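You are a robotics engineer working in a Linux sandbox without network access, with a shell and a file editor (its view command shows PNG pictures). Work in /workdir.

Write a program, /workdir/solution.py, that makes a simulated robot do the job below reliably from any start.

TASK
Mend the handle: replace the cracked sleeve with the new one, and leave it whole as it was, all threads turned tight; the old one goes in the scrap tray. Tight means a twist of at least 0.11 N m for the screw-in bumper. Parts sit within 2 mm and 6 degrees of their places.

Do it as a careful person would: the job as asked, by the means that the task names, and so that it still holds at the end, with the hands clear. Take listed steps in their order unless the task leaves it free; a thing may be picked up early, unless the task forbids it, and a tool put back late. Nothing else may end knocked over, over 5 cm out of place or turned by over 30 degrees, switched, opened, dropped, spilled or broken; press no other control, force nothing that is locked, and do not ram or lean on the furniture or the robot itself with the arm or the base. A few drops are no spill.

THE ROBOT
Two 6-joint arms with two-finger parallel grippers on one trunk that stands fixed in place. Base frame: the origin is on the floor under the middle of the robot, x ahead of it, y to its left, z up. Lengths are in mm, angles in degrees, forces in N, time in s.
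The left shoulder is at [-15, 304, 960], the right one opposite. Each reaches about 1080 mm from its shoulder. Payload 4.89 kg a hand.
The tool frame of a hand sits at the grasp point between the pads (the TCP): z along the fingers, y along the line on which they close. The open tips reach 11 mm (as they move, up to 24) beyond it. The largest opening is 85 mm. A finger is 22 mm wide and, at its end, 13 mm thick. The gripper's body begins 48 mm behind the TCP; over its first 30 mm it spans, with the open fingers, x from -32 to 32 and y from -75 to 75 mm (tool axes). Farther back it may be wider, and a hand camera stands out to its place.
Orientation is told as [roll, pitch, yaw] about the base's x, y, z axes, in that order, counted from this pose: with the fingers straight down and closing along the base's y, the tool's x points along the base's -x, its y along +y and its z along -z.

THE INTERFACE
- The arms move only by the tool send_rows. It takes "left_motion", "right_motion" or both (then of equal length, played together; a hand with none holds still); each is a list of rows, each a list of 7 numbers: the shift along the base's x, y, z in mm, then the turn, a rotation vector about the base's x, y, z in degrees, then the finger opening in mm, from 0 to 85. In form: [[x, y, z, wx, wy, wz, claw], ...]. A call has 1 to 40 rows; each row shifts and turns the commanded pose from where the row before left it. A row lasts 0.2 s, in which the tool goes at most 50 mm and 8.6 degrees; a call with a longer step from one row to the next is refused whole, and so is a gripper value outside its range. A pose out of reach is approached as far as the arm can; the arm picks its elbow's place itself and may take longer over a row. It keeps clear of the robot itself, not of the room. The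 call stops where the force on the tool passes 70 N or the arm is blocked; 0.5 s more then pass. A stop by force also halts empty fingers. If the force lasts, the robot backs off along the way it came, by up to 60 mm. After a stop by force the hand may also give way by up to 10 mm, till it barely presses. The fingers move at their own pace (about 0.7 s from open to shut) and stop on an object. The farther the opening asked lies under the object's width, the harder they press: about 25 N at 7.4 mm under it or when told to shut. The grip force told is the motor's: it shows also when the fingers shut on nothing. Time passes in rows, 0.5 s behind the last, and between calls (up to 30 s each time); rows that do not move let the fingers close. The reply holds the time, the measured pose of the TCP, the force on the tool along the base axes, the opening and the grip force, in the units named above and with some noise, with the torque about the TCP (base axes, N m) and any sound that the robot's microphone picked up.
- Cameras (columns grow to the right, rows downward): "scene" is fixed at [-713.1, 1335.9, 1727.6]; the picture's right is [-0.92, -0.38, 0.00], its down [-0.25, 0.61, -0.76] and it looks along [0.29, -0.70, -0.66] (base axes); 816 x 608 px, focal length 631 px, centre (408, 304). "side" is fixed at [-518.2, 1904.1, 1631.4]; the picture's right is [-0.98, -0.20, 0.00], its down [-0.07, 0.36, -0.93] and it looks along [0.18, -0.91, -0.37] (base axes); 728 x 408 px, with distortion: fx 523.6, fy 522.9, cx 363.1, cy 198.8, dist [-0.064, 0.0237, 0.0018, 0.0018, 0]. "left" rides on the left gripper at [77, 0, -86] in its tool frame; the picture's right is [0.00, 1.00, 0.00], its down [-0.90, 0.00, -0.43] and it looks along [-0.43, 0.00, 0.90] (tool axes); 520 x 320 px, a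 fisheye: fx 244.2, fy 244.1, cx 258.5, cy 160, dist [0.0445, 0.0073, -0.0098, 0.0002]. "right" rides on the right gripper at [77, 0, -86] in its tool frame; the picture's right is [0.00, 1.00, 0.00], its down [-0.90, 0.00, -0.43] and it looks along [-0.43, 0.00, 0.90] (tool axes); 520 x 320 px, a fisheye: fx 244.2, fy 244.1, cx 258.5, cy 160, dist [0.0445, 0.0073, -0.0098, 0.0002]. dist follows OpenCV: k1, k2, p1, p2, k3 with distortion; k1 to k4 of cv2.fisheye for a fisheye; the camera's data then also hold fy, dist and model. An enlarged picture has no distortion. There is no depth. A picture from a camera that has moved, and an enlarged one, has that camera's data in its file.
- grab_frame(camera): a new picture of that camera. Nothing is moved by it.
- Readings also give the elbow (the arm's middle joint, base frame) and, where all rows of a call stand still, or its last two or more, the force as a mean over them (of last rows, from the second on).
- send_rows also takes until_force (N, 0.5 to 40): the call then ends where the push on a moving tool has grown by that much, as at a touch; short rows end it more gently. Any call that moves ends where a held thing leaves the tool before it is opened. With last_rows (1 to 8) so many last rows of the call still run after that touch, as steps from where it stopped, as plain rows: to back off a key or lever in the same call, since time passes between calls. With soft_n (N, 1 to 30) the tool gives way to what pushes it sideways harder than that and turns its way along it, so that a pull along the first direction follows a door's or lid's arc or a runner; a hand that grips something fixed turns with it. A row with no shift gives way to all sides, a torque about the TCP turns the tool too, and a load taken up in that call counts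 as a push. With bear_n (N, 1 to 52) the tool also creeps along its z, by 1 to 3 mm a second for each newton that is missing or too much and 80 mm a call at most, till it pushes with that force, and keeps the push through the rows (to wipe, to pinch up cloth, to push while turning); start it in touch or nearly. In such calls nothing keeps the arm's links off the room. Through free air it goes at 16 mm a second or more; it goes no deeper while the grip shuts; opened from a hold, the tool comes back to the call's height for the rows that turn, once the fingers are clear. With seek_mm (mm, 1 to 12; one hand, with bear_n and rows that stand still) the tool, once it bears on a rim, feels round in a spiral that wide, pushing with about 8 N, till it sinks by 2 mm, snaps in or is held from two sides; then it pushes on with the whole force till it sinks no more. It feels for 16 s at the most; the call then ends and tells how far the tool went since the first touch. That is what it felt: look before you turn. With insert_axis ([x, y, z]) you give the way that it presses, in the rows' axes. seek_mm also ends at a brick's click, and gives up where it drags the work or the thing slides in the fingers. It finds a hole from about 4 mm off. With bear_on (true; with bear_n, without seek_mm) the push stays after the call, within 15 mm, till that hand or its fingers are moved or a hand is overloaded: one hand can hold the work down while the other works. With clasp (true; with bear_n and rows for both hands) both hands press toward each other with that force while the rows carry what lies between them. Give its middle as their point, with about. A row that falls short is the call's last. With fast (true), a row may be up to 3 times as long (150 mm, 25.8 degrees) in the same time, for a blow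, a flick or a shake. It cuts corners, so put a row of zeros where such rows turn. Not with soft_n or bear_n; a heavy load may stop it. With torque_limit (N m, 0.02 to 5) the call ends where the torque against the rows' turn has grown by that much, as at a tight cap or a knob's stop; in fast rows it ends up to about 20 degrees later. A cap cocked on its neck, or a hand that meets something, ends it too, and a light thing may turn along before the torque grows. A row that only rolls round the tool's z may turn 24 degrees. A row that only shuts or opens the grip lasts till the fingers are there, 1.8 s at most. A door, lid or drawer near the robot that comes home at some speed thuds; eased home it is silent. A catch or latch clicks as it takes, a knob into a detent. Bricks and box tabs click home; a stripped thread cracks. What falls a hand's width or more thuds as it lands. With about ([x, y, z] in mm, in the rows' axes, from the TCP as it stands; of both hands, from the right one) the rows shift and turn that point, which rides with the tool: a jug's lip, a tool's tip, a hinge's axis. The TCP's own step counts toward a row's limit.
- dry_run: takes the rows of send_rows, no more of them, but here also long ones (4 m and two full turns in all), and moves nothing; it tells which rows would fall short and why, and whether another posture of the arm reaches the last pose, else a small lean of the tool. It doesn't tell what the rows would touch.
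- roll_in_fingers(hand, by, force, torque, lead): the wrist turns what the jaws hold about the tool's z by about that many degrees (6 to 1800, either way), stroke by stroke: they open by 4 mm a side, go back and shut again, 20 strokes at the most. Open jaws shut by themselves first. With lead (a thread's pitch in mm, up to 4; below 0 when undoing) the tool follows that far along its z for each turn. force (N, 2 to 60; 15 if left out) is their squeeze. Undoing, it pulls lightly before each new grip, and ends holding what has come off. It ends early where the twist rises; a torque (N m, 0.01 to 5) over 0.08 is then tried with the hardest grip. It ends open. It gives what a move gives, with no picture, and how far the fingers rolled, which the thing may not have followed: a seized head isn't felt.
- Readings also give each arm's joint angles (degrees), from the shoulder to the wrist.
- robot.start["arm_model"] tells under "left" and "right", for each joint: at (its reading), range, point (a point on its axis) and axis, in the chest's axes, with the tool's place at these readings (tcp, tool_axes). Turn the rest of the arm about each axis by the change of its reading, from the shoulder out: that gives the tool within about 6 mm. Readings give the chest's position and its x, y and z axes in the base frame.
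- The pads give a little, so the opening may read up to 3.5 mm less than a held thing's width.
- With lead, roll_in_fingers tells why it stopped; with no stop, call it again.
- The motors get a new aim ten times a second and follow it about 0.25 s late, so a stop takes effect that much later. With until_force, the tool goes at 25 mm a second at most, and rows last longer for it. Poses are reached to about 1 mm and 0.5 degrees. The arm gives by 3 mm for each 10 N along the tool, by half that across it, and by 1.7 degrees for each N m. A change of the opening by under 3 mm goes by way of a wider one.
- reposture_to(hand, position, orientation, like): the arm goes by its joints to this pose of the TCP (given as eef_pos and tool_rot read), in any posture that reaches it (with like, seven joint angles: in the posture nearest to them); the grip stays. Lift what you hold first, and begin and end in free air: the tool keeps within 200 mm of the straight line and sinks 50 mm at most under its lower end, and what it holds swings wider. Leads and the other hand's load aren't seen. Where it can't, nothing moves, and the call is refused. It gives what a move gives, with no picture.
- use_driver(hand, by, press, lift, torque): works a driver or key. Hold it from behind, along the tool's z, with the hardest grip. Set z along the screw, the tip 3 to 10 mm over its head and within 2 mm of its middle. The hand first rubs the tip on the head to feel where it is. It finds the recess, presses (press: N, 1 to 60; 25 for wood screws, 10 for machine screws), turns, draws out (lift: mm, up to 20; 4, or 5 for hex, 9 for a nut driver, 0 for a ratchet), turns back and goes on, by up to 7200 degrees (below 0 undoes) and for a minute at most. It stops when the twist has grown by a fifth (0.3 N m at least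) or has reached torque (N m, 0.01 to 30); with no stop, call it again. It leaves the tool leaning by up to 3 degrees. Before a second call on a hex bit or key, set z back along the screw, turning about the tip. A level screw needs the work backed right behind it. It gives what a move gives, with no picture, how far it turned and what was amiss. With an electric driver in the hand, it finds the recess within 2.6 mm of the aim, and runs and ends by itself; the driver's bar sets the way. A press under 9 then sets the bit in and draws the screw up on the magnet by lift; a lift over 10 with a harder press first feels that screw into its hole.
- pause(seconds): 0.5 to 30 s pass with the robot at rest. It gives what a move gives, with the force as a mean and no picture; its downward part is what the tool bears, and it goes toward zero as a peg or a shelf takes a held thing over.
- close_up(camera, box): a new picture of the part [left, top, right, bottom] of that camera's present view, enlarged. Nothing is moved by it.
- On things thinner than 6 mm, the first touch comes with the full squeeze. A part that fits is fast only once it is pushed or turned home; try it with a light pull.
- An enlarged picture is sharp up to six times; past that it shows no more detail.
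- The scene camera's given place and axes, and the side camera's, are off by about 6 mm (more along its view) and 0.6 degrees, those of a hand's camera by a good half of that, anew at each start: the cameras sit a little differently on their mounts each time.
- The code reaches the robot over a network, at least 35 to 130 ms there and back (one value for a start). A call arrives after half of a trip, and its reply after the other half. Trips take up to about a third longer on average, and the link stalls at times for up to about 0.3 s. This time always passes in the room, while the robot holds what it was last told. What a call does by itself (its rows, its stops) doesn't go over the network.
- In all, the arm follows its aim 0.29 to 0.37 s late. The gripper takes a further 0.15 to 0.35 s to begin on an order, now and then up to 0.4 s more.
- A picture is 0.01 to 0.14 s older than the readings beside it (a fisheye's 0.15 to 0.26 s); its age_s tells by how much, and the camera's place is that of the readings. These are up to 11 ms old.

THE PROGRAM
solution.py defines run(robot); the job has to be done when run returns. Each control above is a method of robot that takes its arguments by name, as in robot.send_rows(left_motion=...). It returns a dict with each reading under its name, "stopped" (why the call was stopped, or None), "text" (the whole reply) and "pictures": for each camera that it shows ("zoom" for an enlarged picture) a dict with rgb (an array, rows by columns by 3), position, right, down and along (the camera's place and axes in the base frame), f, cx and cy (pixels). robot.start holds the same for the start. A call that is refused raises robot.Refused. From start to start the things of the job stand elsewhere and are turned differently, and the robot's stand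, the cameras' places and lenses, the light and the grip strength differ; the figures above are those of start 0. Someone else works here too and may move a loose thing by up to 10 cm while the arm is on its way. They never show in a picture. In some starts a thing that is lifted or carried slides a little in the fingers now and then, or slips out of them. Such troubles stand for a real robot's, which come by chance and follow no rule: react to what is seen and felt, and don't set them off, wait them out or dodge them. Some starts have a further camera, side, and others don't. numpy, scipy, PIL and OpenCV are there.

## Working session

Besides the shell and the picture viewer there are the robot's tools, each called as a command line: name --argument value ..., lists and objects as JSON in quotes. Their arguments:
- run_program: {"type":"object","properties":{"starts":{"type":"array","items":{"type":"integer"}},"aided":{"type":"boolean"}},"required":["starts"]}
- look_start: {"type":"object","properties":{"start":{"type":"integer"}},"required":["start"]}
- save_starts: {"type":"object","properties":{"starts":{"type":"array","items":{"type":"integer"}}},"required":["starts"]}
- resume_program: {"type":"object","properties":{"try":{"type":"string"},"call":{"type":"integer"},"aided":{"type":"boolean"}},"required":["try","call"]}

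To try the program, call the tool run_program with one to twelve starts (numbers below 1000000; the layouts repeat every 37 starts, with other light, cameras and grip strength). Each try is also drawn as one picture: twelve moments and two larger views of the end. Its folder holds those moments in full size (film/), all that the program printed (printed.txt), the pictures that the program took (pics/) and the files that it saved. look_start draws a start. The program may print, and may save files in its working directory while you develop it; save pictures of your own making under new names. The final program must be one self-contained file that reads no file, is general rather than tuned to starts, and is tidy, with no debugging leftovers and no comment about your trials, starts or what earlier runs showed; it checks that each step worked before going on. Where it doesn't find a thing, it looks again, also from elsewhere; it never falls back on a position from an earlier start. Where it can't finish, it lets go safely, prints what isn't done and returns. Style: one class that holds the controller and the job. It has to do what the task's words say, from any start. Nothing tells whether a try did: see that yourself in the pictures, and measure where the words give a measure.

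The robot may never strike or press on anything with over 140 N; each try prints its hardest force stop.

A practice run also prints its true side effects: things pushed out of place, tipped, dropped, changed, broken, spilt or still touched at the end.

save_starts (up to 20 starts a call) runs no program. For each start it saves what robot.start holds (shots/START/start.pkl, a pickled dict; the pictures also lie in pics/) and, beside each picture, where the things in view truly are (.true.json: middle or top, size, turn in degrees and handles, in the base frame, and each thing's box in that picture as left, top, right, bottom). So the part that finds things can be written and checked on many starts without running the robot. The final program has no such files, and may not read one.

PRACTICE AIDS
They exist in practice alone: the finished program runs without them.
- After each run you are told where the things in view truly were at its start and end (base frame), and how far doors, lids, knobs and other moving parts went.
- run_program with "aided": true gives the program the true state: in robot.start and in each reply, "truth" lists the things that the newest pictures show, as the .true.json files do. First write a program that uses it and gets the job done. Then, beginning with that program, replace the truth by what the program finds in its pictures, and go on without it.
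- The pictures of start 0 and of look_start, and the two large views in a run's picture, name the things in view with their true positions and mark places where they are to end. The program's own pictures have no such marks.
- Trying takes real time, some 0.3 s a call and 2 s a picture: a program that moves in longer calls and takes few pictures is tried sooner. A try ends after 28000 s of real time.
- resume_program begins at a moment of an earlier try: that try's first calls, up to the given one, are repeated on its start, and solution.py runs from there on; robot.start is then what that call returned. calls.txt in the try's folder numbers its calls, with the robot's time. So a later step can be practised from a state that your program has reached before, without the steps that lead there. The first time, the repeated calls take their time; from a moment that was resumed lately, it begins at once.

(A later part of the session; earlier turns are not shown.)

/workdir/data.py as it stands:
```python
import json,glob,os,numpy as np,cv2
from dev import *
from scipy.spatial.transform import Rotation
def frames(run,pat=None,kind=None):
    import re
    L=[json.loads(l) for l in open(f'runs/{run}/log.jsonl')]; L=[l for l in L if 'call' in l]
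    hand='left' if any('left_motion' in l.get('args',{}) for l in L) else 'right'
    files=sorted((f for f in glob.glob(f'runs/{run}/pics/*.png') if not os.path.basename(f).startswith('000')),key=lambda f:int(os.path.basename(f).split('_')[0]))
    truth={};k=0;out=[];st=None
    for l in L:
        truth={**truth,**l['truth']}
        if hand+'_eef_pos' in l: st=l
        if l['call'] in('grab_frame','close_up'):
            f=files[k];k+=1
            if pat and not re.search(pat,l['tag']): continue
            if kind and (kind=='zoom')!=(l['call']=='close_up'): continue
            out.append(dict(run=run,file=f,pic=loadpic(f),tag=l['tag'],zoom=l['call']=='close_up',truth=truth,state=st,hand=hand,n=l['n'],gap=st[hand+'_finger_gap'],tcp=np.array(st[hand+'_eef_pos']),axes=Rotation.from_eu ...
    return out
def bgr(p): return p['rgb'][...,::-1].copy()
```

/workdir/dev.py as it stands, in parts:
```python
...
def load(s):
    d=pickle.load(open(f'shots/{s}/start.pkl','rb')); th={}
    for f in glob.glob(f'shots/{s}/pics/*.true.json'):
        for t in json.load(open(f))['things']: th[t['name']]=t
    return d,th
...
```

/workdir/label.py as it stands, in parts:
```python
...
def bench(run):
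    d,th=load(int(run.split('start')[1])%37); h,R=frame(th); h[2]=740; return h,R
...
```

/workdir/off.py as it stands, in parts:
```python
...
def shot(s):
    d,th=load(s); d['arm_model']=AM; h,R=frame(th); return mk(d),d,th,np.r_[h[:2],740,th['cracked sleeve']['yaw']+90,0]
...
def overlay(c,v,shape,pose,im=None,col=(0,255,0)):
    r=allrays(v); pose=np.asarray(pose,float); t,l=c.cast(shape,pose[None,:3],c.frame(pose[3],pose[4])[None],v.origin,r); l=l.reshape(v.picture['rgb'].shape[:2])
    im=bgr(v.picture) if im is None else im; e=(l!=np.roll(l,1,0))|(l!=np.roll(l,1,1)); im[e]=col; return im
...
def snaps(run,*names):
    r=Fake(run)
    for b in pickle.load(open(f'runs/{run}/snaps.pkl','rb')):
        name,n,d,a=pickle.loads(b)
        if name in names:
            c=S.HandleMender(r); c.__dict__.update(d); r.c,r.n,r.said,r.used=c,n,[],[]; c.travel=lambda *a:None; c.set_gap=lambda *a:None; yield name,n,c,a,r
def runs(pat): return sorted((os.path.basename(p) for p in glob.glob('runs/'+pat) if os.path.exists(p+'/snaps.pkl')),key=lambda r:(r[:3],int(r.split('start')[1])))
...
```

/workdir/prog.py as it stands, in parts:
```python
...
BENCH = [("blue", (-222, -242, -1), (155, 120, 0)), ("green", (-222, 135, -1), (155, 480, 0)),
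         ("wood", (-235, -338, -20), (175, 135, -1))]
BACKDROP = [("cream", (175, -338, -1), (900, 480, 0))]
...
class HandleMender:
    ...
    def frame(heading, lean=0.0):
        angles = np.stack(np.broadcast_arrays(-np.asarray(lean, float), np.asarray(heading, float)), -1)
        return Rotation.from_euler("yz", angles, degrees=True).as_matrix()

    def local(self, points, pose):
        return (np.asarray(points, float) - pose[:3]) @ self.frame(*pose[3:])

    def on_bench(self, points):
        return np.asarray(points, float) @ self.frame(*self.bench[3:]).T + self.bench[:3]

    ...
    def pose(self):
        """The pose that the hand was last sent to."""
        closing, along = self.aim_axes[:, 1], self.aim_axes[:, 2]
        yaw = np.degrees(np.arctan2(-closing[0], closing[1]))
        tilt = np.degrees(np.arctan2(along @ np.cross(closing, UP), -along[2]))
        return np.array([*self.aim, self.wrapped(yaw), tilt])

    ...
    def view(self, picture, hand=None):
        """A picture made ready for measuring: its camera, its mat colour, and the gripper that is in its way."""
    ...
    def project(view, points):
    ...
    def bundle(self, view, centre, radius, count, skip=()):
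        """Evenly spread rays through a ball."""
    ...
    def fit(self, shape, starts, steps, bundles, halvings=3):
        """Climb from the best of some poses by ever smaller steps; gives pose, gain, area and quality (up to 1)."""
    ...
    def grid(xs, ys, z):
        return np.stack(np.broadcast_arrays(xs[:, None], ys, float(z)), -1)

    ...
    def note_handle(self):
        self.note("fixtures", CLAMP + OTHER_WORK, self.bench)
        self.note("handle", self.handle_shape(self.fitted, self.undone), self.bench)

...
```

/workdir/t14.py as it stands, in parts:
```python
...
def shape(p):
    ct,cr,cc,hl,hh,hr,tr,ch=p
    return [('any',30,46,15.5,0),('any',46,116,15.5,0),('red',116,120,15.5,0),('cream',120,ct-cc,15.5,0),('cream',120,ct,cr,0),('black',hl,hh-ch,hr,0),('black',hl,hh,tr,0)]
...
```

```bash
cd /workdir && cat src/f_job.py src/y_dev.py src/y_drop.py src/z_log.py
```

```text
    # ---- handling
    def grasps(self, pile, pose, floor):
        """Hand poses that would hold a pile with the finger tips just over its floor; and its lean as seen by each."""
        lying, ringed = pose[4] == 90, not {"black", "red"}.isdisjoint(pile)
        point = pose[:3] + (20 * UP if self.length(pile) > 60 and not lying else 0)
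        poses = self.around(point, tilts=[0] if ringed and not lying else TILTS)
        if lying:
            poses[:, 3] = self.wrapped(pose[3] + 180 * (np.arange(len(poses)) % 2))
            poses = np.unique(poses, axis=0)
        yaw, tilt = np.radians(poses[:, 3:].T)
        lift = np.maximum(floor + 1.5 + self.tip_reach(31) * np.cos(tilt) + 11 * np.abs(np.sin(tilt)) - point[2], 0)
        back = 0.8 * np.tan(tilt)
        poses[:, :3] += lift[:, None] * np.c_[-back * np.cos(yaw), -back * np.sin(yaw), np.ones(len(poses))]
        return poses, pose[4] * (np.sign(np.cos(yaw - np.radians(pose[3]))) if lying else np.ones(len(poses)))

    def plan_grasp(self, pile, pose, floor, target, leans, skip):
        """A grasp from which a pile can be put at a target with one of these leans: pose, lean in hand, new lean."""
        poses, seen = self.grasps(pile, pose, floor)
        gap = self.width(pile) + 16
        landing = self.costs(self.around(target), gap, [pile, "handle"] if self.on_axis(target) else [pile], (0, 60))
        turns = (np.subtract.outer(leans, seen) + 180) % 360 - 180
        costs = self.costs(poses, gap, skip, (0, 30, 60))
        costs = costs + np.interp(poses[:, 4] + turns, TILTS, landing.reshape(len(TILTS), -1).min(1), BARRED, BARRED)
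        turn, grasp = np.unravel_index(np.argmin(costs), costs.shape)
        if costs[turn, grasp] >= BARRED:
            return None
        return poses[grasp], seen[grasp] - poses[grasp, 4], seen[grasp] + turns[turn, grasp]

    def on_axis(self, point):
        return np.linalg.norm(point[:2] - self.bench[:2]) < 8

    def close_on(self, pile, grasp):
        self.set_gap(self.width(pile) + 16)
        if self.aim[2] > grasp[2] + 6 and self.feel(grasp + 3 * Z, 8):
            raise self.Mishap(f"the fingers met something on their way to the {NAME[pile[0]]}")
        self.settle(grasp, 1.5, 0.9)
        self.grip(pile)

    def lift(self, pile, pose, grasp, lean, clear):
        """Go down on a pile, grip it and raise it by the height that frees it."""
        self.close_on(pile, grasp)
        tcp, axes = self.tool()
        self.things.pop(pile, None)
        self.load = SimpleNamespace(pile=pile, offset=(pose[:3] - tcp) @ axes * (1, 0, 1), lean=lean)
        if self.feel(grasp + 20 * Z, 15):
            raise self.Mishap(f"the {NAME[pile[0]]} won't lift")
        self.follow(grasp + clear * Z, 12)
        self.check_load()

    def check_load(self):
        if not self.holds(self.load.pile):
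            raise self.Mishap(f"the {NAME[self.load.pile[0]]} slipped out of the fingers")

    def square_up(self, pile, grasp):
        """Squeeze a pile across the way of its grasp, to bring its parts in line; gives how far that moved it."""
        for turn in (90, -90):
            sweep = self.sample(np.array([grasp, grasp + turn * HEADING]), 10)
            if self.costs(sweep, 47, [pile], (0, 55)).max() < BARRED:
                self.follow(np.r_[self.aim, sweep[-1, 3:]])
                self.close_on(pile, sweep[-1])
                tcp, axes = self.tool()
                self.set_gap(47)
                self.follow(grasp + 8 * Z)
                return np.r_[axes[:, 1] * (axes[:, 1] @ (tcp - grasp[:3])), 0, 0]
        return 0

    def pick_up(self, pile, target, leans):
        """Pick up a loose pile so that it can be put at a target; gives its lean there, None if that can't be."""
        for _ in range(3):
            pose = self.things[pile].pose
            floor = pose[2] - self.rest_height(pile, pose[4])
            plan = self.plan_grasp(pile, pose, floor, target, leans, [pile])
            if plan is None:
                return None
            grasp, lean, new_lean = plan
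            over = grasp + 55 * Z
            if np.linalg.norm(self.pose() - over) > 12:
                self.set_gap(65)
                self.travel(over)
            shift = self.check_pile(pile)
            if np.linalg.norm(shift) < 8:
                if len(pile) > 1 and pose[4] == 0 and abs(grasp[4]) < 1:
                    shift = shift + self.square_up(pile, grasp + shift)
                self.lift(pile, pose + shift, grasp + shift, lean, 45)
                return new_lean
        raise self.Mishap(f"the {NAME[pile[0]]} isn't where it was")

    def pull_off(self, pile, target):
        """Take the top pile off the handle, so that it can be stood at a target."""
        foot = self.seat(self.fitted[:-len(pile)], pile)
        pose = np.r_[self.bench[:3] + (foot + self.length(pile) / 2) * UP, 0, 0]
        plan = self.plan_grasp(pile, pose, BENCH_HEIGHT + foot, target, [0], ["handle"])
        if plan is None:
            raise self.Stuck(f"there is no way to take the {NAME[pile[0]]} off")
        grasp, lean, _ = plan
        over = np.r_[grasp[:2], BENCH_HEIGHT + TENON_TOP + (58 + self.undone if "bumper" in pile else 36), grasp[3:]]
        if self.on_axis(self.aim) and abs(self.pose()[4] - grasp[4]) < 2:
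            self.spin(grasp[3] - self.pose()[3])
        else:
            self.travel(over)
        self.fitted, self.tight = self.fitted[:-len(pile)], False
        self.note_handle()
        self.lift(pile, pose, grasp, lean, self.entry(pile) - foot + 18)

    @staticmethod
    def seat(under, pile):
        """The height over the bench at which a pile rests on these parts of the handle."""
        return {"cap": CAP_SEAT, "bumper": HEAD_SEAT + THREAD}.get(pile[0], SEAT + sum(LENGTH[name] for name in under))

    @staticmethod
    def entry(pile):
        """The height of a pile's foot at which it begins to go onto the handle."""
        return HEAD_SEAT + SCREW if pile == ("bumper",) else TENON_TOP

    def bring(self, middle, lean, rise, skip=()):
        """Carry the load to a height over where its middle is to be; gives the hand's pose down there."""
        poses = self.around(middle, self.load.offset, [lean - self.load.lean])
        pose = self.best(poses, self.gap + 25, skip, (10, rise), yaw=self.pose()[3] - self.ahead)
        self.travel(pose + rise * Z)
        self.check_load()
        return pose

    def release(self, rise):
        self.set_gap(self.width(self.load.pile) + 16)
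        self.load = None
        self.follow(self.pose() + rise * Z, 15)

    def set_down(self, spot, lean):
        """Put the load down at a spot, with this lean."""
        middle = np.r_[spot[:2], self.floor_under(spot) + self.rest_height(self.load.pile, lean)]
        pose = self.bring(middle, lean, 50)
        if self.in_tray(spot):
            self.check_tray()
        else:
            self.check_spot(np.r_[spot[:2], BENCH_HEIGHT])
        self.feel(pose - 8 * Z, 3)
        self.robot.say('set down',self.tool()[0][2]-pose[2])
        pile = self.load.pile
        self.release(60)
        heading, lean = (pose[3] + 180 * (lean < 0), 90) if abs(lean) == 90 else (0, 0)
        self.note(pile, self.pile_shape(pile, lean == 0), [*middle, heading, lean])

    def free_spot(self, tilt=0):
        """A spot on the mat, away from other things, where a hand with this tilt has room."""
        spots = self.on_bench(self.grid(np.arange(-160, 121, 20), np.arange(-180, 81, 20), 25)).reshape(-1, 3)
        costs = 0.15 * np.linalg.norm(spots - self.on_bench([-20, -40, 0]), axis=1) - np.minimum(self.thing_distance(spots), 75)
        for spot in self.cluttered:
            costs += BARRED * (np.linalg.norm(spots - spot, axis=1) < 80)
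        best = np.argsort(costs)[:40]
        room = [self.costs(self.around(spots[k] + 10 * UP, tilts=[tilt]), 50, rises=(0, 60)).min() for k in best]
        return spots[best[np.argmin(costs[best] + room)]]

    def seek(self, lowest):
        """Feel round on a rim till the load sinks in, and go on down."""
        self.send([], 5, bear_n=10, seek_mm=4, insert_axis=[0, 0, -1])
        self.feel(np.r_[self.aim[:2], lowest, self.pose()[3:]], 8)

    def put_on(self, pile):
        """Slip the load onto the handle. Where it doesn't go home at once, feel for the way and go in again."""
        seat = self.seat(self.fitted, pile)
        middle, depth = self.bench[:3] + (seat + self.length(pile) / 2) * UP, self.entry(pile) - seat
        pose = self.bring(middle, 0, depth + 22, ["handle"])
        for tries_left in (3, 2, 1, 0):
            self.settle(pose + (depth + 12) * Z, 1, 2)
            self.feel(pose - 4 * Z, 6)
            self.robot.say('put on',pile[0],self.tool()[0][2]-pose[2])
            if self.tool()[0][2] > pose[2] + depth / 2:
                self.seek(pose[2] - 4)
                self.robot.say('sought',self.tool()[0]-pose[:3])
            self.check_load()
            short = self.tool()[0][2] - pose[2]
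            if short < (4 if "bumper" in pile and tries_left else depth / 2):
                return self.release(depth / 2 + 35)
            if short < depth - 3:
                pose[:2] = self.tool()[0][:2]
            self.follow(np.r_[self.aim[:2], pose[2] + depth + 12, pose[3:]], 10)
        raise self.Mishap(f"the {NAME[pile[0]]} won't go onto the handle")

    def withdraw(self):
        """Draw the hand straight up, if it is down among the things."""
        clear = BENCH_HEIGHT + (210 if self.on_axis(self.aim) else 110)
        if self.aim[2] < clear - 25 or self.thing_distance(self.aim[None])[0] < 32:
            self.follow(np.r_[self.aim[:2], max(clear, self.aim[2] + 30), self.pose()[3:]], 15)

    def empty_hand(self):
        """After a mishap: set down what the fingers still hold, open them and draw the hand up."""
        if self.load:
            self.send([])
            foot = self.tool()[0][2] - BENCH_HEIGHT - self.load.offset[2] - self.length(self.load.pile) / 2
            on_handle = self.on_axis(self.aim) and foot < self.entry(self.load.pile) - 4
            if self.holds(self.load.pile) and not on_handle:
                self.withdraw()
                self.set_down(self.free_spot(), 90 * round((self.pose()[4] + self.load.lean) / 90))
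        self.let_go()

    def let_go(self):
        """Lower whatever is between the fingers till it rests on something, open them and draw the hand up."""
        if self.load and self.reading("finger_gap") > self.gap + 2:
            self.feel(np.r_[self.aim[:2], BENCH_HEIGHT + 24, self.pose()[3:]], 3)
            if self.on_axis(self.aim):
                self.seek(BENCH_HEIGHT + SEAT + 24)
        self.load = None
        if self.gap < 47:
            self.set_gap(47)
        self.withdraw()

    # ---- the bumper's thread
    def reach_bumper(self, yaw):
        grasp = np.r_[self.bench[:3] + (HEAD_SEAT + LENGTH["bumper"] + max(self.undone, 0) + 12) * UP, self.ahead + yaw, 0]
        self.travel(grasp + 22 * Z)
        self.set_gap(40)
        if self.feel(grasp, 8):
            raise self.Mishap("the fingers met something on their way to the bumper")
        self.settle(grasp)

    def straighten_bumper(self):
        """Squeeze the head from two sides, so that a screw that stands beside its hole drops in."""
        grasp = np.r_[self.bench[:3] + (TENON_TOP + SCREW + LENGTH["bumper"] + 9) * UP, self.ahead, 0]
        self.travel(grasp + 22 * Z)
        for turn in (-45, 45, -45):
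            self.follow(grasp + turn * HEADING)
            self.set_gap(24)
            self.set_gap(65)

    def unscrew(self):
        """Turn the bumper out, stroke by stroke, till a light pull finds it free."""
        self.reach_bumper(-150)
        self.tight = False
        for _ in range(12):
            self.grip(("bumper",))
            rise = min(PITCH * 300 / 360, max(THREAD - self.undone, 0))
            self.spin(300, rise)
            self.undone += rise
            pose = self.pose()
            free = self.undone > THREAD - 1 and not self.feel(pose + 8 * Z, 8)
            self.follow(pose)
            self.set_gap(36)
            if free:
                return
            self.spin(-300)
        raise self.Stuck("the bumper won't come out")

    def screw_in(self):
        """Run the bumper in by long strokes, then tighten it to a set twist."""
        self.reach_bumper(150)
        while self.undone > 2:
            self.grip(("bumper",))
            seated = self.spin(-300, -PITCH * 300 / 360, torque_limit=0.08)
            self.undone = 0 if seated else self.undone - PITCH * 300 / 360
            self.set_gap(36)
            self.spin(self.ahead + (150 if self.undone > 2 else 0) - self.pose()[3])
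        for _ in range(3):
            self.state = self.robot.roll_in_fingers(hand=self.hand, by=900, force=20, torque=0.25, lead=PITCH)
            self.aim, self.aim_axes = self.tool()
            self.tight = "rose to the torque" in (self.state["stopped"] or "")
            if self.tight:
                break
        self.set_gap(47)
        self.follow(self.pose() + 35 * Z, 15)
        if not self.tight:
            raise self.Mishap("the bumper didn't come tight")

    # ---- the job
    def turn_up(self, pile):
        """Move a pile to a free spot, a quarter turn nearer to upright where that can be done; False if it can't be had."""
        spot, lean = self.free_spot(45), self.things[pile].pose[4]
        upright = [0] if pile[0] in ("cap", "bumper") else [0, 180]
        for leans in {0: [[0]], 90: [upright, [90, -90]], 180: [[90, -90], [180]]}[lean]:
            if (pile, leans) != (("bumper",), [0]) and (new_lean := self.pick_up(pile, spot, leans)) is not None:
                self.set_down(spot, new_lean)
                return True
        return False

    def fit_next(self):
        """Put the next part on the handle, or first turn it up, or move away what is in the fingers' way."""
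        pile = self.pile_with(MENDED[len(self.fitted)])
        pose = self.things[pile].pose
        target = self.bench[:3] + (self.seat(self.fitted, pile) + (52 if pile == ("new",) else 24)) * UP
        if (pose[4] == 0 or pile == ("bumper",)) and self.pick_up(pile, target, [0]) is not None:
            return self.put_on(pile)
        gaps = {other: np.linalg.norm(self.things[other].pose[:3] - pose[:3]) for other in self.piles()}
        if not any(self.turn_up(other) for other in sorted(gaps, key=gaps.get) if gaps[other] < 80):
            raise self.Stuck(f"the {NAME[pile[0]]} lies out of reach")

    def step(self):
        """Look, and do what is next; True once the job is whole."""
        self.empty_hand()
        if not self.measured:
            self.measure_handle()
        self.inspect_handle()
        self.take_stock()
        right = next(count for count in range(5, -1, -1) if self.fitted[:count] == MENDED[:count])
        wrong = self.fitted[right:]
        if self.undone > THREAD + 6:
            self.straighten_bumper()
        elif wrong == ("old",):
            tray = self.things["tray"].pose[:3]
            self.pull_off(wrong, tray + 56 * UP)
            self.set_down(tray, 0)
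        elif wrong:
            spot = self.free_spot()
            if "bumper" in wrong:
                self.unscrew()
            self.pull_off(tuple(name for name in wrong if name != "old"), spot)
            self.set_down(spot, 0)
        elif not self.in_tray(self.things["old",].pose[:3]):
            tray = self.things["tray"].pose[:3]
            lean = self.pick_up(("old",), tray + 35 * UP, [0, 90, -90])
            if lean is None:
                raise self.Stuck("the cracked sleeve lies out of reach")
            self.set_down(tray, lean)
        elif self.fitted != MENDED:
            self.fit_next()
        elif not self.tight:
            self.screw_in()
        elif self.undone > 3:
            self.unscrew()
        else:
            return True
        return False

    def work(self):
        self.find_bench()
        self.choose_arm()
        for _ in range(60):
            try:
                if self.step():
                    return
            except self.Mishap as mishap:
                print(f"Looking again, as {mishap}.")
                self.mishaps += 1
                if self.mishaps > 14:
                    break
        raise self.Stuck("too much has gone wrong")

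    def undone_work(self):
        old = self.things.get(("old",))
        checks = [("the cracked sleeve isn't in the tray", old and self.in_tray(old.pose[:3])),
                  *((f"the {NAME[name]} isn't fitted", self.fitted[:k + 1] == MENDED[:k + 1]) for k, name in enumerate(MENDED)),
                  ("the bumper isn't tightened", self.tight)]
        return "; ".join(text for text, done in checks if not done)

    def mend(self):
        try:
            self.work()
            print("The handle is mended and the cracked sleeve is in the tray.")
        except (self.Stuck, self.robot.Refused) as trouble:
            print(f"Giving up, as {trouble}. Not done: {self.undone_work()}.")
            for ending in (self.empty_hand, self.let_go) if self.hand else ():
                with contextlib.suppress(self.Mishap, self.robot.Refused):
                    return ending()


def run(robot):
    HandleMender(robot).mend()

TN={'new':'sleeve','old':'cracked sleeve','black':'black stitch ring','red':'red trim ring','cap':'cream butt cap','bumper':'screw-in bumper'}
class Dev(HandleMender):
    def tr(s,name):
        t=s.robot.truth.get(TN[name]); return None if t is None else np.array(t['centre'],float)
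    def true_middle(s,pile):
        if 'cap' in pile: return s.tr('cap')-[0,0,(s.length(pile)-25)/2]
        return s.tr(pile[0])
    def where(s):
        return ' '.join('%s%s/%d'%(n,s.local(s.tr(n),s.bench).round().astype(int).tolist(),s.robot.truth[TN[n]].get('tilt',0)) for n in TN if s.tr(n) is not None)
    def measure_handle(s):
        h=s.tr('old'); s.robot.tag='measure'; super().measure_handle()
        if h is not None: s.robot.say('ERR handle',s.bench[:2]-h[:2])
    def check_load(s):
        super().check_load()
        if s.robot.truth:
            tcp,axes=s.tool(); t=(s.true_middle(s.load.pile)-tcp)@axes; s.robot.say('ERR load',s.load.pile[0],s.load.offset-t,'tilt',s.robot.truth[TN[s.load.pile[0]]].get('tilt'))
    def step(s):
        try: return super().step()
        except s.Mishap as m:
            s.robot.say('MISHAP',s.robot.tag,m,'tcp',s.local(s.tool()[0],s.bench).round(),s.reading('finger_gap'),s.where() if s.robot.truth else ''); raise
def tagged(name):
    def f(s,*a,**k):
        old=s.robot.tag; s.robot.tag=name
        r=getattr(HandleMender,name)(s,*a,**k); s.robot.tag=old; return r
    setattr(Dev,name,f)
for n in('inspect_handle','take_stock','examine','lift','pick_up','pull_off','set_down','put_on','empty_hand','unscrew','screw_in'): tagged(n)
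def run(robot):
    Dev(Logged(robot)).mend()
import pickle,copy
SNAPS=[]
def recorded(name):
    inner=getattr(Dev,name)
    def f(s,*a):
        d={k:v for k,v in s.__dict__.items() if k!='robot'}; d['state']={k:v for k,v in s.state.items() if k not in('pictures','truth','arm_model','text')}
        SNAPS.append(pickle.dumps((name,s.robot.n,d,a))); pickle.dump(SNAPS,open('snaps.pkl','wb'))
        return inner(s,*a)
    setattr(Dev,name,f)
for n in('measure_handle','inspect_handle','take_stock','examine','check_tray','check_pile','set_down','pick_up'): recorded(n)

# dev only: repeated deliberate drops to practise the recovery
class Drop(Dev):
    armed=None; round=0
    def send(s,steps,rest=2,**o):
        if s.armed is not None and s.load and len(steps) and s.robot.tag in('lift','put_on','set_down') and (not o or s.robot.tag=='lift'):
            d=np.cumsum(np.linalg.norm(np.asarray(steps)[:,:3],axis=1))
            if d[-1]>s.armed:
                k=int(np.argmax(d>s.armed)); s.armed=None; g=s.gap; steps=np.asarray(steps)
                rows=[[*map(float,st),float(g)] for st in steps[:k]]+[[*map(float,st*0.3),float(g+15)] for st in steps[k:k+1]]+[[0]*6+[float(g+15)]]*5+[[0,0,8,0,0,0,float(g+15)]]*3+[[0]*6+[float(g)]]*2
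                s.state=s.robot.send_rows(**{s.hand+'_motion':rows}); s.aim,s.aim_axes=s.tool(); s.robot.say('DROP',s.load.pile[0],'at',s.local(s.aim,s.bench).round()-[0,0,24])
                raise s.Mishap('test drop')
            s.armed-=d[-1]
        return super().send(steps,rest,**o)
    def lift(s,pile,*a):
        if pile in s.first: s.armed=s.first.pop(pile)
        old=s.robot.tag; s.robot.tag='lift'; HandleMender.lift(s,pile,*a); s.robot.tag=old
    def screw_in(s):
        s.robot.say('WHOLE',s.round,s.where()); s.round+=1; s.mishaps=0
        if s.round>ROUNDS: raise s.Stuck('all rounds done')
        s.robot.tag='pull_off'; spot=s.free_spot(); s.unscrew()
        mode=s.rng.choice(MODES)
        if mode=='off': s.armed=s.rng.uniform(70,150)
        s.pull_off(STACK,spot); s.set_down(spot,0)
        if mode=='on': s.armed=s.rng.uniform(70,150)
    def work(s):
        s.rng=np.random.default_rng(int(abs(s.robot.start['left_eef_pos'][0])*10)+SEED)
        s.first={p:s.rng.uniform(30,170) for p in FIRST if s.rng.random()<0.6}
        s.find_bench(); s.choose_arm(); steps=0; last=0
        while True:
            try:
                steps=steps+1 if s.round==last else 0; last=s.round
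                if steps>24: raise s.Stuck('steps')
                s.step()
            except s.Mishap as m:
                s.mishaps+=1
                if s.mishaps>5: raise s.Stuck('too much')
SEED=2; ROUNDS=3; MODES=['off','on','on']; FIRST=[('old',),('new',)]
def run(robot):
    Drop(Logged(robot)).mend()

import json
class Logged:
    """dev only: logs every call"""
    def __init__(s,r):
        s.r=r; s.start=r.start; s.Refused=r.Refused; s.n=0; s.truth={}; s.tag=''; s.f=open('log.jsonl','w'); s.note(r.start,'start',{})
    def note(s,o,name,kw):
        for t in o.get('truth',[]) or []: s.truth[t['name']]=t
        keep=('sleeve','cracked sleeve','black stitch ring','red trim ring','cream butt cap','screw-in bumper','scrap tray')
        d={k:(v.tolist() if hasattr(v,'tolist') else v) for k,v in o.items() if k not in('pictures','truth','arm_model','text')}
        d['extra']=[l for l in o.get('text','').split('\n') if l and not l.startswith(('left_','right_','chest','clock','left joints','right joints','stops so','stopped'))]
        a={k:(v if not k.endswith('_motion') else [len(v)]+np.round(np.sum(v,0)[:6],2).tolist()+[v[-1][6]]) for k,v in kw.items()}
        d.update(n=s.n,call=name,args=a,tag=s.tag,truth={t['name']:{k:t[k] for k in ('centre','top','yaw','tilt') if k in t} for t in o.get('truth',[]) or [] if t['name'] in keep})
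        s.f.write(json.dumps(d,default=lambda v:np.asarray(v).tolist())+'\n'); s.f.flush()
    def say(s,*a):
        s.f.write(json.dumps({'say':' '.join(str(np.round(x,2).tolist()) if isinstance(x,(np.ndarray,float,np.floating)) else str(x) for x in a),'n':s.n})+'\n'); s.f.flush()
    def __getattr__(s,name):
        def f(**kw):
            o=getattr(s.r,name)(**kw); s.n+=1; s.note(o,name,kw); return o
        return f
```

```bash
cd /workdir && cat off.py && ls shots | head -50 && python -c "
import json,glob
f=sorted(glob.glob('shots/17/pics/*true.json'))
print(f)
d=json.load(open(f[0]))
print(type(d))
for t in (d if isinstance(d,list) else d.get('things',d)): print(t)
"
```

```text
# offline helpers
from data import *; import ast,types,time,sys,pickle
import prog as S
np.set_printoptions(suppress=True,precision=2,linewidth=200)
AM=ast.literal_eval(open('runs/004_start0/printed.txt').read().split('\n')[1])
def mk(start=None): return S.HandleMender(types.SimpleNamespace(start=start or {},say=print))
def shot(s):
    d,th=load(s); d['arm_model']=AM; h,R=frame(th); return mk(d),d,th,np.r_[h[:2],740,th['cracked sleeve']['yaw']+90,0]
def truthful(s):
    c,d,th,b=shot(s); c.bench=b; c.note_handle(); c.choose_arm(); t=th['scrap tray']; tp=np.array(t.get('top',t.get('centre')))
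    c.note('tray',S.TRAY,[*tp[:2],740,t['yaw'],0]); c.note(('new',),c.pile_shape(('new',)),[*th['sleeve']['centre'],0,0]); return c
def V(c,f): c.state=f['state']; c.hand=f['hand']; return c.view(f['pic'],f['hand'])
PAL=np.array([(200,90,0),(0,160,0),(120,180,230),(0,230,230),(200,0,170),(20,60,130),(255,255,255),(70,70,70),(0,0,255)],float)
def allrays(v):
    from vis0 import pixel_rays
    p=dict(v.picture); p['right'],p['down'],p['along']=v.axes.T; return pixel_rays(p)
def classim(c,v):
    r=allrays(v); b=np.nan_to_num(c.beliefs(v,v.origin+100*r)[:,:9]); return (b@PAL).clip(0,255).reshape(v.picture['rgb'].shape).astype(np.uint8)
def overlay(c,v,shape,pose,im=None,col=(0,255,0)):
    r=allrays(v); pose=np.asarray(pose,float); t,l=c.cast(shape,pose[None,:3],c.frame(pose[3],pose[4])[None],v.origin,r); l=l.reshape(v.picture['rgb'].shape[:2])
    im=bgr(v.picture) if im is None else im; e=(l!=np.roll(l,1,0))|(l!=np.roll(l,1,1)); im[e]=col; return im
def gamma(im,g=0.7): return (255*(im/255.)**g).astype(np.uint8)
TN={'new':'sleeve','old':'cracked sleeve','black':'black stitch ring','red':'red trim ring','cap':'cream butt cap','bumper':'screw-in bumper'}
class Fake:
    Refused=KeyError
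    def __init__(s,run):
        s.fs=frames(run); L=json.loads(open(f'runs/{run}/log.jsonl').readline()); s.hand=s.fs[0]['hand']
        s.start={**L,'arm_model':AM,'pictures':{h:loadpic(f'runs/{run}/pics/000_{h}.png') for h in('left','right')}}; s.said=[]
    def say(s,*a): s.said.append(' '.join(str(np.round(x,2).tolist()) if isinstance(x,(np.ndarray,float,np.floating)) else str(x) for x in a))
    def pic(s,key,zoom):
        s.f=f=next(f for f in s.fs if f['n']>s.n and f['zoom']==zoom); s.n=f['n']; s.c.state=f['state']; s.used.append(f); return {'pictures':{key:f['pic']}}
    def grab_frame(s,camera): return s.pic(camera,False)
    def close_up(s,camera,box): return s.pic('zoom',True)
    def tr(s,n): return np.array(s.f['truth'][TN[n]]['centre'],float)
def snaps(run,*names):
    r=Fake(run)
    for b in pickle.load(open(f'runs/{run}/snaps.pkl','rb')):
        name,n,d,a=pickle.loads(b)
        if name in names:
            c=S.HandleMender(r); c.__dict__.update(d); r.c,r.n,r.said,r.used=c,n,[],[]; c.travel=lambda *a:None; c.set_gap=lambda *a:None; yield name,n,c,a,r
def runs(pat): return sorted((os.path.basename(p) for p in glob.glob('runs/'+pat) if os.path.exists(p+'/snaps.pkl')),key=lambda r:(r[:3],int(r.split('start')[1])))
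def middle(c,r,pile): return r.tr('cap')-[0,0,(c.length(pile)-25)/2] if 'cap' in pile else r.tr(pile[0])
0
1
10
11
12
13
14
15
16
17
18
19
2
20
21
22
23
24
25
26
27
28
29
3
30
31
32
33
34
35
36
4
5
6
7
8
9
['shots/17/pics/000_left.true.json', 'shots/17/pics/000_right.true.json', 'shots/17/pics/000_scene.true.json', 'shots/17/pics/000_side.true.json']
<class 'dict'>
{'name': 'sleeve', 'centre': [682.0, 290.0, 772.0], 'size': [31.0, 31.0, 64.0], 'yaw': -110.0, 'tilt': 0, 'foot_top_z': [740.0, 804.0], 'box': [177, 202, 199, 229]}
{'name': 'cream butt cap', 'centre': [808.0, 370.0, 872.0], 'size': [31.0, 31.0, 25.0], 'yaw': -45.0, 'tilt': 0, 'foot_top_z': [860.0, 885.0], 'box': [213, 275, 229, 289]}
{'name': 'screw-in bumper', 'centre': [808.0, 370.0, 875.0], 'size': [26.0, 26.0, 52.0], 'yaw': -45.0, 'tilt': 0, 'foot_top_z': [849.0, 900.0], 'box': [214, 284, 227, 295]}
{'name': 'cracked sleeve', 'centre': [808.0, 370.0, 818.0], 'size': [31.0, 31.0, 64.0], 'yaw': -45.0, 'tilt': 0, 'foot_top_z': [786.0, 850.0], 'box': [215, 252, 232, 275]}
{'name': 'scrap tray', 'top': [867.0, 221.0, 744.0], 'size': [94.0, 114.0], 'yaw': 13.0}
{'name': 'nickel joint pin', 'centre': [547.0, 447.0, 788.0], 'size': [9.0, 9.0, 76.0], 'yaw': -45.0, 'tilt': 0, 'foot_top_z': [750.0, 826.0], 'box': [250, 161, 255, 179]}
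{'name': 'cream joint collar', 'centre': [433.0, 562.0, 766.0], 'size': [23.0, 23.0, 16.0], 'yaw': -45.0, 'tilt': 0, 'foot_top_z': [758.0, 774.0], 'box': [305, 103, 318, 116]}
{'name': 'black joint ring', 'centre': [471.0, 523.0, 760.0], 'size': [23.0, 23.0, 4.0], 'yaw': -45.0, 'tilt': 0, 'foot_top_z': [758.0, 762.0], 'box': [286, 122, 297, 133]}
{'name': 'brass joint ring', 'centre': [509.0, 485.0, 760.0], 'size': [23.0, 23.0, 4.0], 'yaw': -45.0, 'tilt': 0, 'foot_top_z': [758.0, 762.0], 'box': [266, 139, 277, 150]}
{'name': 'purple stitch ring', 'centre': [394.0, 600.0, 761.0], 'size': [23.0, 23.0, 6.0], 'yaw': -45.0, 'tilt': 0, 'foot_top_z': [758.0, 764.0], 'box': [325, 83, 338, 96]}
{'name': 'joint parts board', 'centre': [490.0, 504.0, 755.0], 'size': [324.0, 64.0, 30.0], 'yaw': -45.0, 'tilt': 0, 'foot_top_z': [740.0, 770.0], 'box': [218, 66, 351, 191]}
{'name': 'red joint protector', 'centre': [585.0, 409.0, 774.0], 'size': [22.0, 22.0, 48.0], 'yaw': -45.0, 'tilt': 0, 'foot_top_z': [750.0, 798.0], 'box': [229, 171, 241, 191]}
```

```bash
cd /workdir && cat > t16.py <<'E'
from off import *
for s in range(37):
    c,d,th,b=shot(s)
    out=[]
    for n,t in th.items():
        if any(w in n for w in('leaf','sheet','card','instr','manual','guide')):
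            p=np.array(t.get('centre',t.get('top')),float)
            out.append((n,c.local(p,b).round().tolist(),t.get('size'),round((t['yaw']-b[3]+180)%360-180),t.get('tilt'),t.get('foot_top_z')))
    print(s,out)
print(list(th))
E
python t16.py
```

```text
0 []
1 []
2 []
3 [('pin joint leaflet', [284.0, 334.0, 133.0], [420.0, 193.0, 265.0], -90, 0, [740.0, 1005.0])]
4 []
5 [('pin joint leaflet', [284.0, 335.0, 133.0], [420.0, 193.0, 265.0], -90, 0, [740.0, 1005.0])]
6 []
7 []
8 [('pin joint leaflet', [284.0, 335.0, 133.0], [420.0, 193.0, 265.0], -90, 0, [740.0, 1005.0])]
9 [('pin joint leaflet', [284.0, 335.0, 133.0], [420.0, 193.0, 265.0], -90, 0, [740.0, 1005.0])]
10 [('pin joint leaflet', [284.0, 334.0, 133.0], [420.0, 193.0, 265.0], -90, 0, [740.0, 1005.0])]
11 []
12 []
13 []
14 []
15 []
16 []
17 []
18 []
19 []
20 []
21 [('pin joint leaflet', [284.0, 334.0, 133.0], [420.0, 193.0, 265.0], -90, 0, [740.0, 1005.0])]
22 []
23 []
24 []
25 []
26 []
27 []
28 [('pin joint leaflet', [283.0, 335.0, 133.0], [420.0, 193.0, 265.0], -90, 0, [740.0, 1005.0])]
29 []
30 []
31 []
32 []
33 []
34 []
35 []
36 []
['sleeve', 'black stitch ring', 'cream butt cap', 'screw-in bumper', 'cracked sleeve', 'scrap tray', 'nickel joint pin', 'cream joint collar', 'black joint ring', 'brass joint ring', 'purple stitch ring', 'joint parts board', 'red joint protector', 'blue chalk box', 'green tip tin']
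```

```bash
cd /workdir && ls runs/020_start17/ runs/020_start17/film | head -40; cat look.py ev.py
```

```text
runs/020_start17/:
calls.txt
film
film.png
log.jsonl
pics
printed.txt
snaps.pkl
solution.py

runs/020_start17/film:
00_0s.png
01_30s.png
02_68s.png
03_92s.png
04_119s.png
05_167s.png
06_209s.png
07_297s.png
08_373s.png
09_466s.png
10_639s.png
11_683s.png
# look.py out run:n run:n ... -> picture + class image side by side
from off import *
import cv2
def tile(run,n,size=300):
    f=next(f for f in frames(run) if f['n']==n); c=mk(); v=V(c,f)
    ims=[bgr(f['pic']),classim(c,v)]
    h,w=ims[0].shape[:2]; ims=[cv2.resize(i,(int(w*size/h),size),interpolation=cv2.INTER_AREA) for i in ims]
    cv2.putText(ims[0],f"{run.split('start')[1]}:{n} {w}",(3,14),0,0.5,(0,255,255),1)
    return np.vstack(ims)
if __name__=='__main__':
    ts=[]
    for a in sys.argv[2:]:
        r,ns=a.split(':')
        for n in ns.split(','): ts.append(tile(r.replace('_','_start'),int(n)))
    cv2.imwrite(f'v/{sys.argv[1]}.png',np.hstack(ts))
# ev.py runpat [regex] : compact say lines
import sys,json,re,glob
pat=sys.argv[2] if len(sys.argv)>2 else 'DROP|MISHAP|WHOLE'; lo,hi=(map(int,sys.argv[3].split('-')) if len(sys.argv)>3 else (0,99999))
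for d in sorted(glob.glob('runs/'+sys.argv[1]),key=lambda r:int(r.split('start')[1])):
    print('==',d[5:])
    for l in map(json.loads,open(d+'/log.jsonl')):
        if 'say' in l and re.search(pat,l['say']) and lo<=l['n']<=hi:
            s=l['say']; s=re.sub(r'new\[-?[01], -?[01], 78\]/0 ','',s); s=re.sub(r'old\[[-\d, ]+ 36\]/0 ','',s); s=re.sub(r'(black|red|cap)\[-?[01], -?[01], (113|118|132)\]/0 ?','',s)
            s=re.sub(r"stopped in row \d+ .(left|right) hand.: |; the commanded pose is now the measured one|\.0\b|'",'',s).replace(', ',',')
            print(l['n'],s[:230])
```

View /workdir/runs/020_start17/film/03_92s.png

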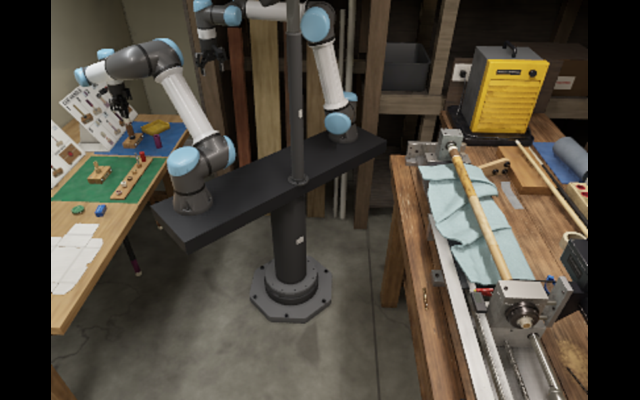

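```bash
cd /workdir && cat > t16.py <<'E'
from off import *
import cv2
# top view of bench from the scene camera / all start cameras
tiles=[]
for s in (0,1,2,3,17,19,20,23):
    c,d,th,b=shot(s)
    pic=d['pictures']['scene']; v=c.view(pic)
    c.bench=b
    g=c.on_bench(c.grid(np.arange(-300,400,2),np.arange(400,-400,-2),0))[::-1]
    col,row=c.project(v,g.reshape(-1,3))
    im=cv2.remap(bgr(pic),col.reshape(g.shape[:2]).astype(np.float32),row.reshape(g.shape[:2]).astype(np.float32),cv2.INTER_LINEAR)
    for X_ in (100,175): cv2.line(im,(0,(400-X_)//2),(400,(400-X_)//2),(0,0,255),1)
    cv2.putText(im,str(s),(3,14),0,0.5,(0,255,255),1); tiles.append(im)
cv2.imwrite('v/a.png',np.vstack([np.hstack(tiles[:4]),np.hstack(tiles[4:])]))
E
python t16.py; python - <<'E'
import json,glob,collections
import numpy as np
for r in sorted(glob.glob('/workdir/runs/018_*')):
    pass
E
ls /workdir/runs/018_start0/pics | head
```

```text
000_left.json
000_left.png
000_right.json
000_right.png
000_scene.json
000_scene.png
000_side.json
000_side.png
003_right.json
003_right.png
```

View /workdir/v/a.png

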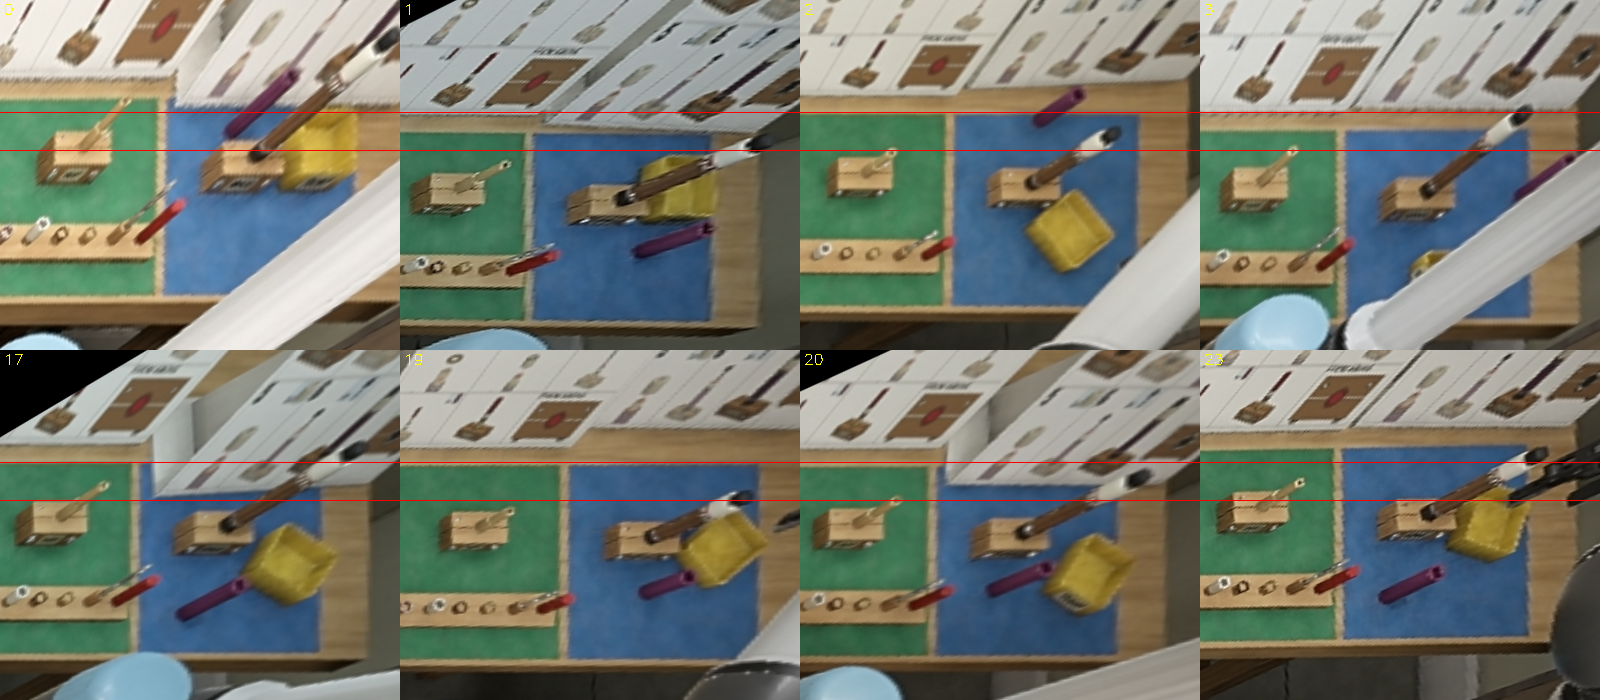

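```bash
cd /workdir && cat ed.py && cat > t17.py <<'E'
from off import *
import cv2
S.BENCH[2]=("wood", (-235, -338, -20), (380, 135, -1)); S.BACKDROP.clear()
LEAF=[("cream",(0,-215,0),(40,215,306))]
tiles=[]
for run in runs('018*')+runs('019*')+runs('020*'):
    for name,n,c,a,r in snaps(run,'inspect_handle'):
        f=next(f for f in r.fs if not f['zoom']); c.state=f['state']; v=c.view(f['pic'],c.hand)
        foot=c.on_bench([160,-110,0]); c.note_handle()
        t=time.time()
        bundles=[c.bundle(v,foot,170,6000)]
        starts=[[*c.on_bench([x,-110,0]),c.bench[3],-30] for x in range(60,260,15)]
        fw=np.r_[c.frame(c.bench[3])[:,0],0,0]
        fd=c.fit(LEAF,starts,[8*fw,3*S.HEADING],bundles)
        print(run,c.local(fd.pose[:3],c.bench).round(),round(fd.pose[3]-c.bench[3],1),round(fd.quality,2),int(fd.area),round(time.time()-t,2))
        im=overlay(c,v,LEAF,fd.pose); cv2.putText(im,run,(3,14),0,0.5,(0,255,255),1); tiles.append(cv2.resize(im,(390,240),interpolation=cv2.INTER_AREA)); break
while len(tiles)%4: tiles.append(tiles[0]*0)
cv2.imwrite('v/a.png',np.vstack([np.hstack(tiles[i:i+4]) for i in range(0,len(tiles),4)]))
E
python t17.py
```

```text
def rep(f,a,b):
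    p='src/'+f; s=open(p).read(); assert s.count(a)==1,(f,s.count(a),a[:60]); open(p,'w').write(s.replace(a,b))
def between(f,a,b,new):
    p='src/'+f; s=open(p).read(); i=s.index(a); j=s.index(b,i+1) if b else len(s); open(p,'w').write(s[:i]+new+s[j:])
018_start0 [ 135. -110.    0.] 0.0 0.67 17674 0.04
018_start3 [ 191. -110.    0.] -2.2 0.84 1346 0.04
018_start4 [ 187. -110.    0.] -1.5 0.64 30 0.04
018_start5 [ 225. -110.    0.] 0.0 0.0 0 0.04
018_start6 [ 155. -110.    0.] 0.4 0.6 3873 0.05
018_start7 [ 189. -110.    0.] 0.0 0.89 1649 0.05
018_start8 [ 174. -110.    0.] -2.6 0.88 2300 0.05
018_start9 [ 188. -110.    0.] -0.8 0.88 3162 0.24
018_start10 [ 170. -110.    0.] 0.0 0.79 1709 0.18
018_start11 [ 187. -110.    0.] -2.6 0.94 1286 0.09
018_start12 [ 173. -110.    0.] -0.4 0.87 2239 0.05
018_start27 [ 152. -110.    0.] 0.4 0.45 6083 0.21
019_start1 [ 163. -110.    0.] -2.6 0.85 4479 0.22
019_start2 [ 210. -110.    0.] 4.5 0.85 257 0.17
019_start13 [ 191. -110.    0.] -0.8 0.92 499 0.15
019_start14 [ 180. -110.    0.] 0.0 0.0 0 0.16
019_start15 [ 189. -110.    0.] 0.4 0.87 1377 0.14
019_start16 [ 164. -110.    0.] -5.6 0.81 5916 0.1
020_start17 [  96. -110.    0.] 3.4 0.81 20292 0.08
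020_start18 [ 186. -110.    0.] -0.8 0.62 1936 0.05
020_start19 [ 225. -110.    0.] 0.0 0.0 0 0.04
020_start20 [ 117. -110.    0.] -0.4 0.81 14662 0.04
020_start21 [ 172. -110.    0.] -1.5 0.91 2057 0.04
020_start23 [ 194. -110.    0.] -0.4 0.89 3450 0.04
```

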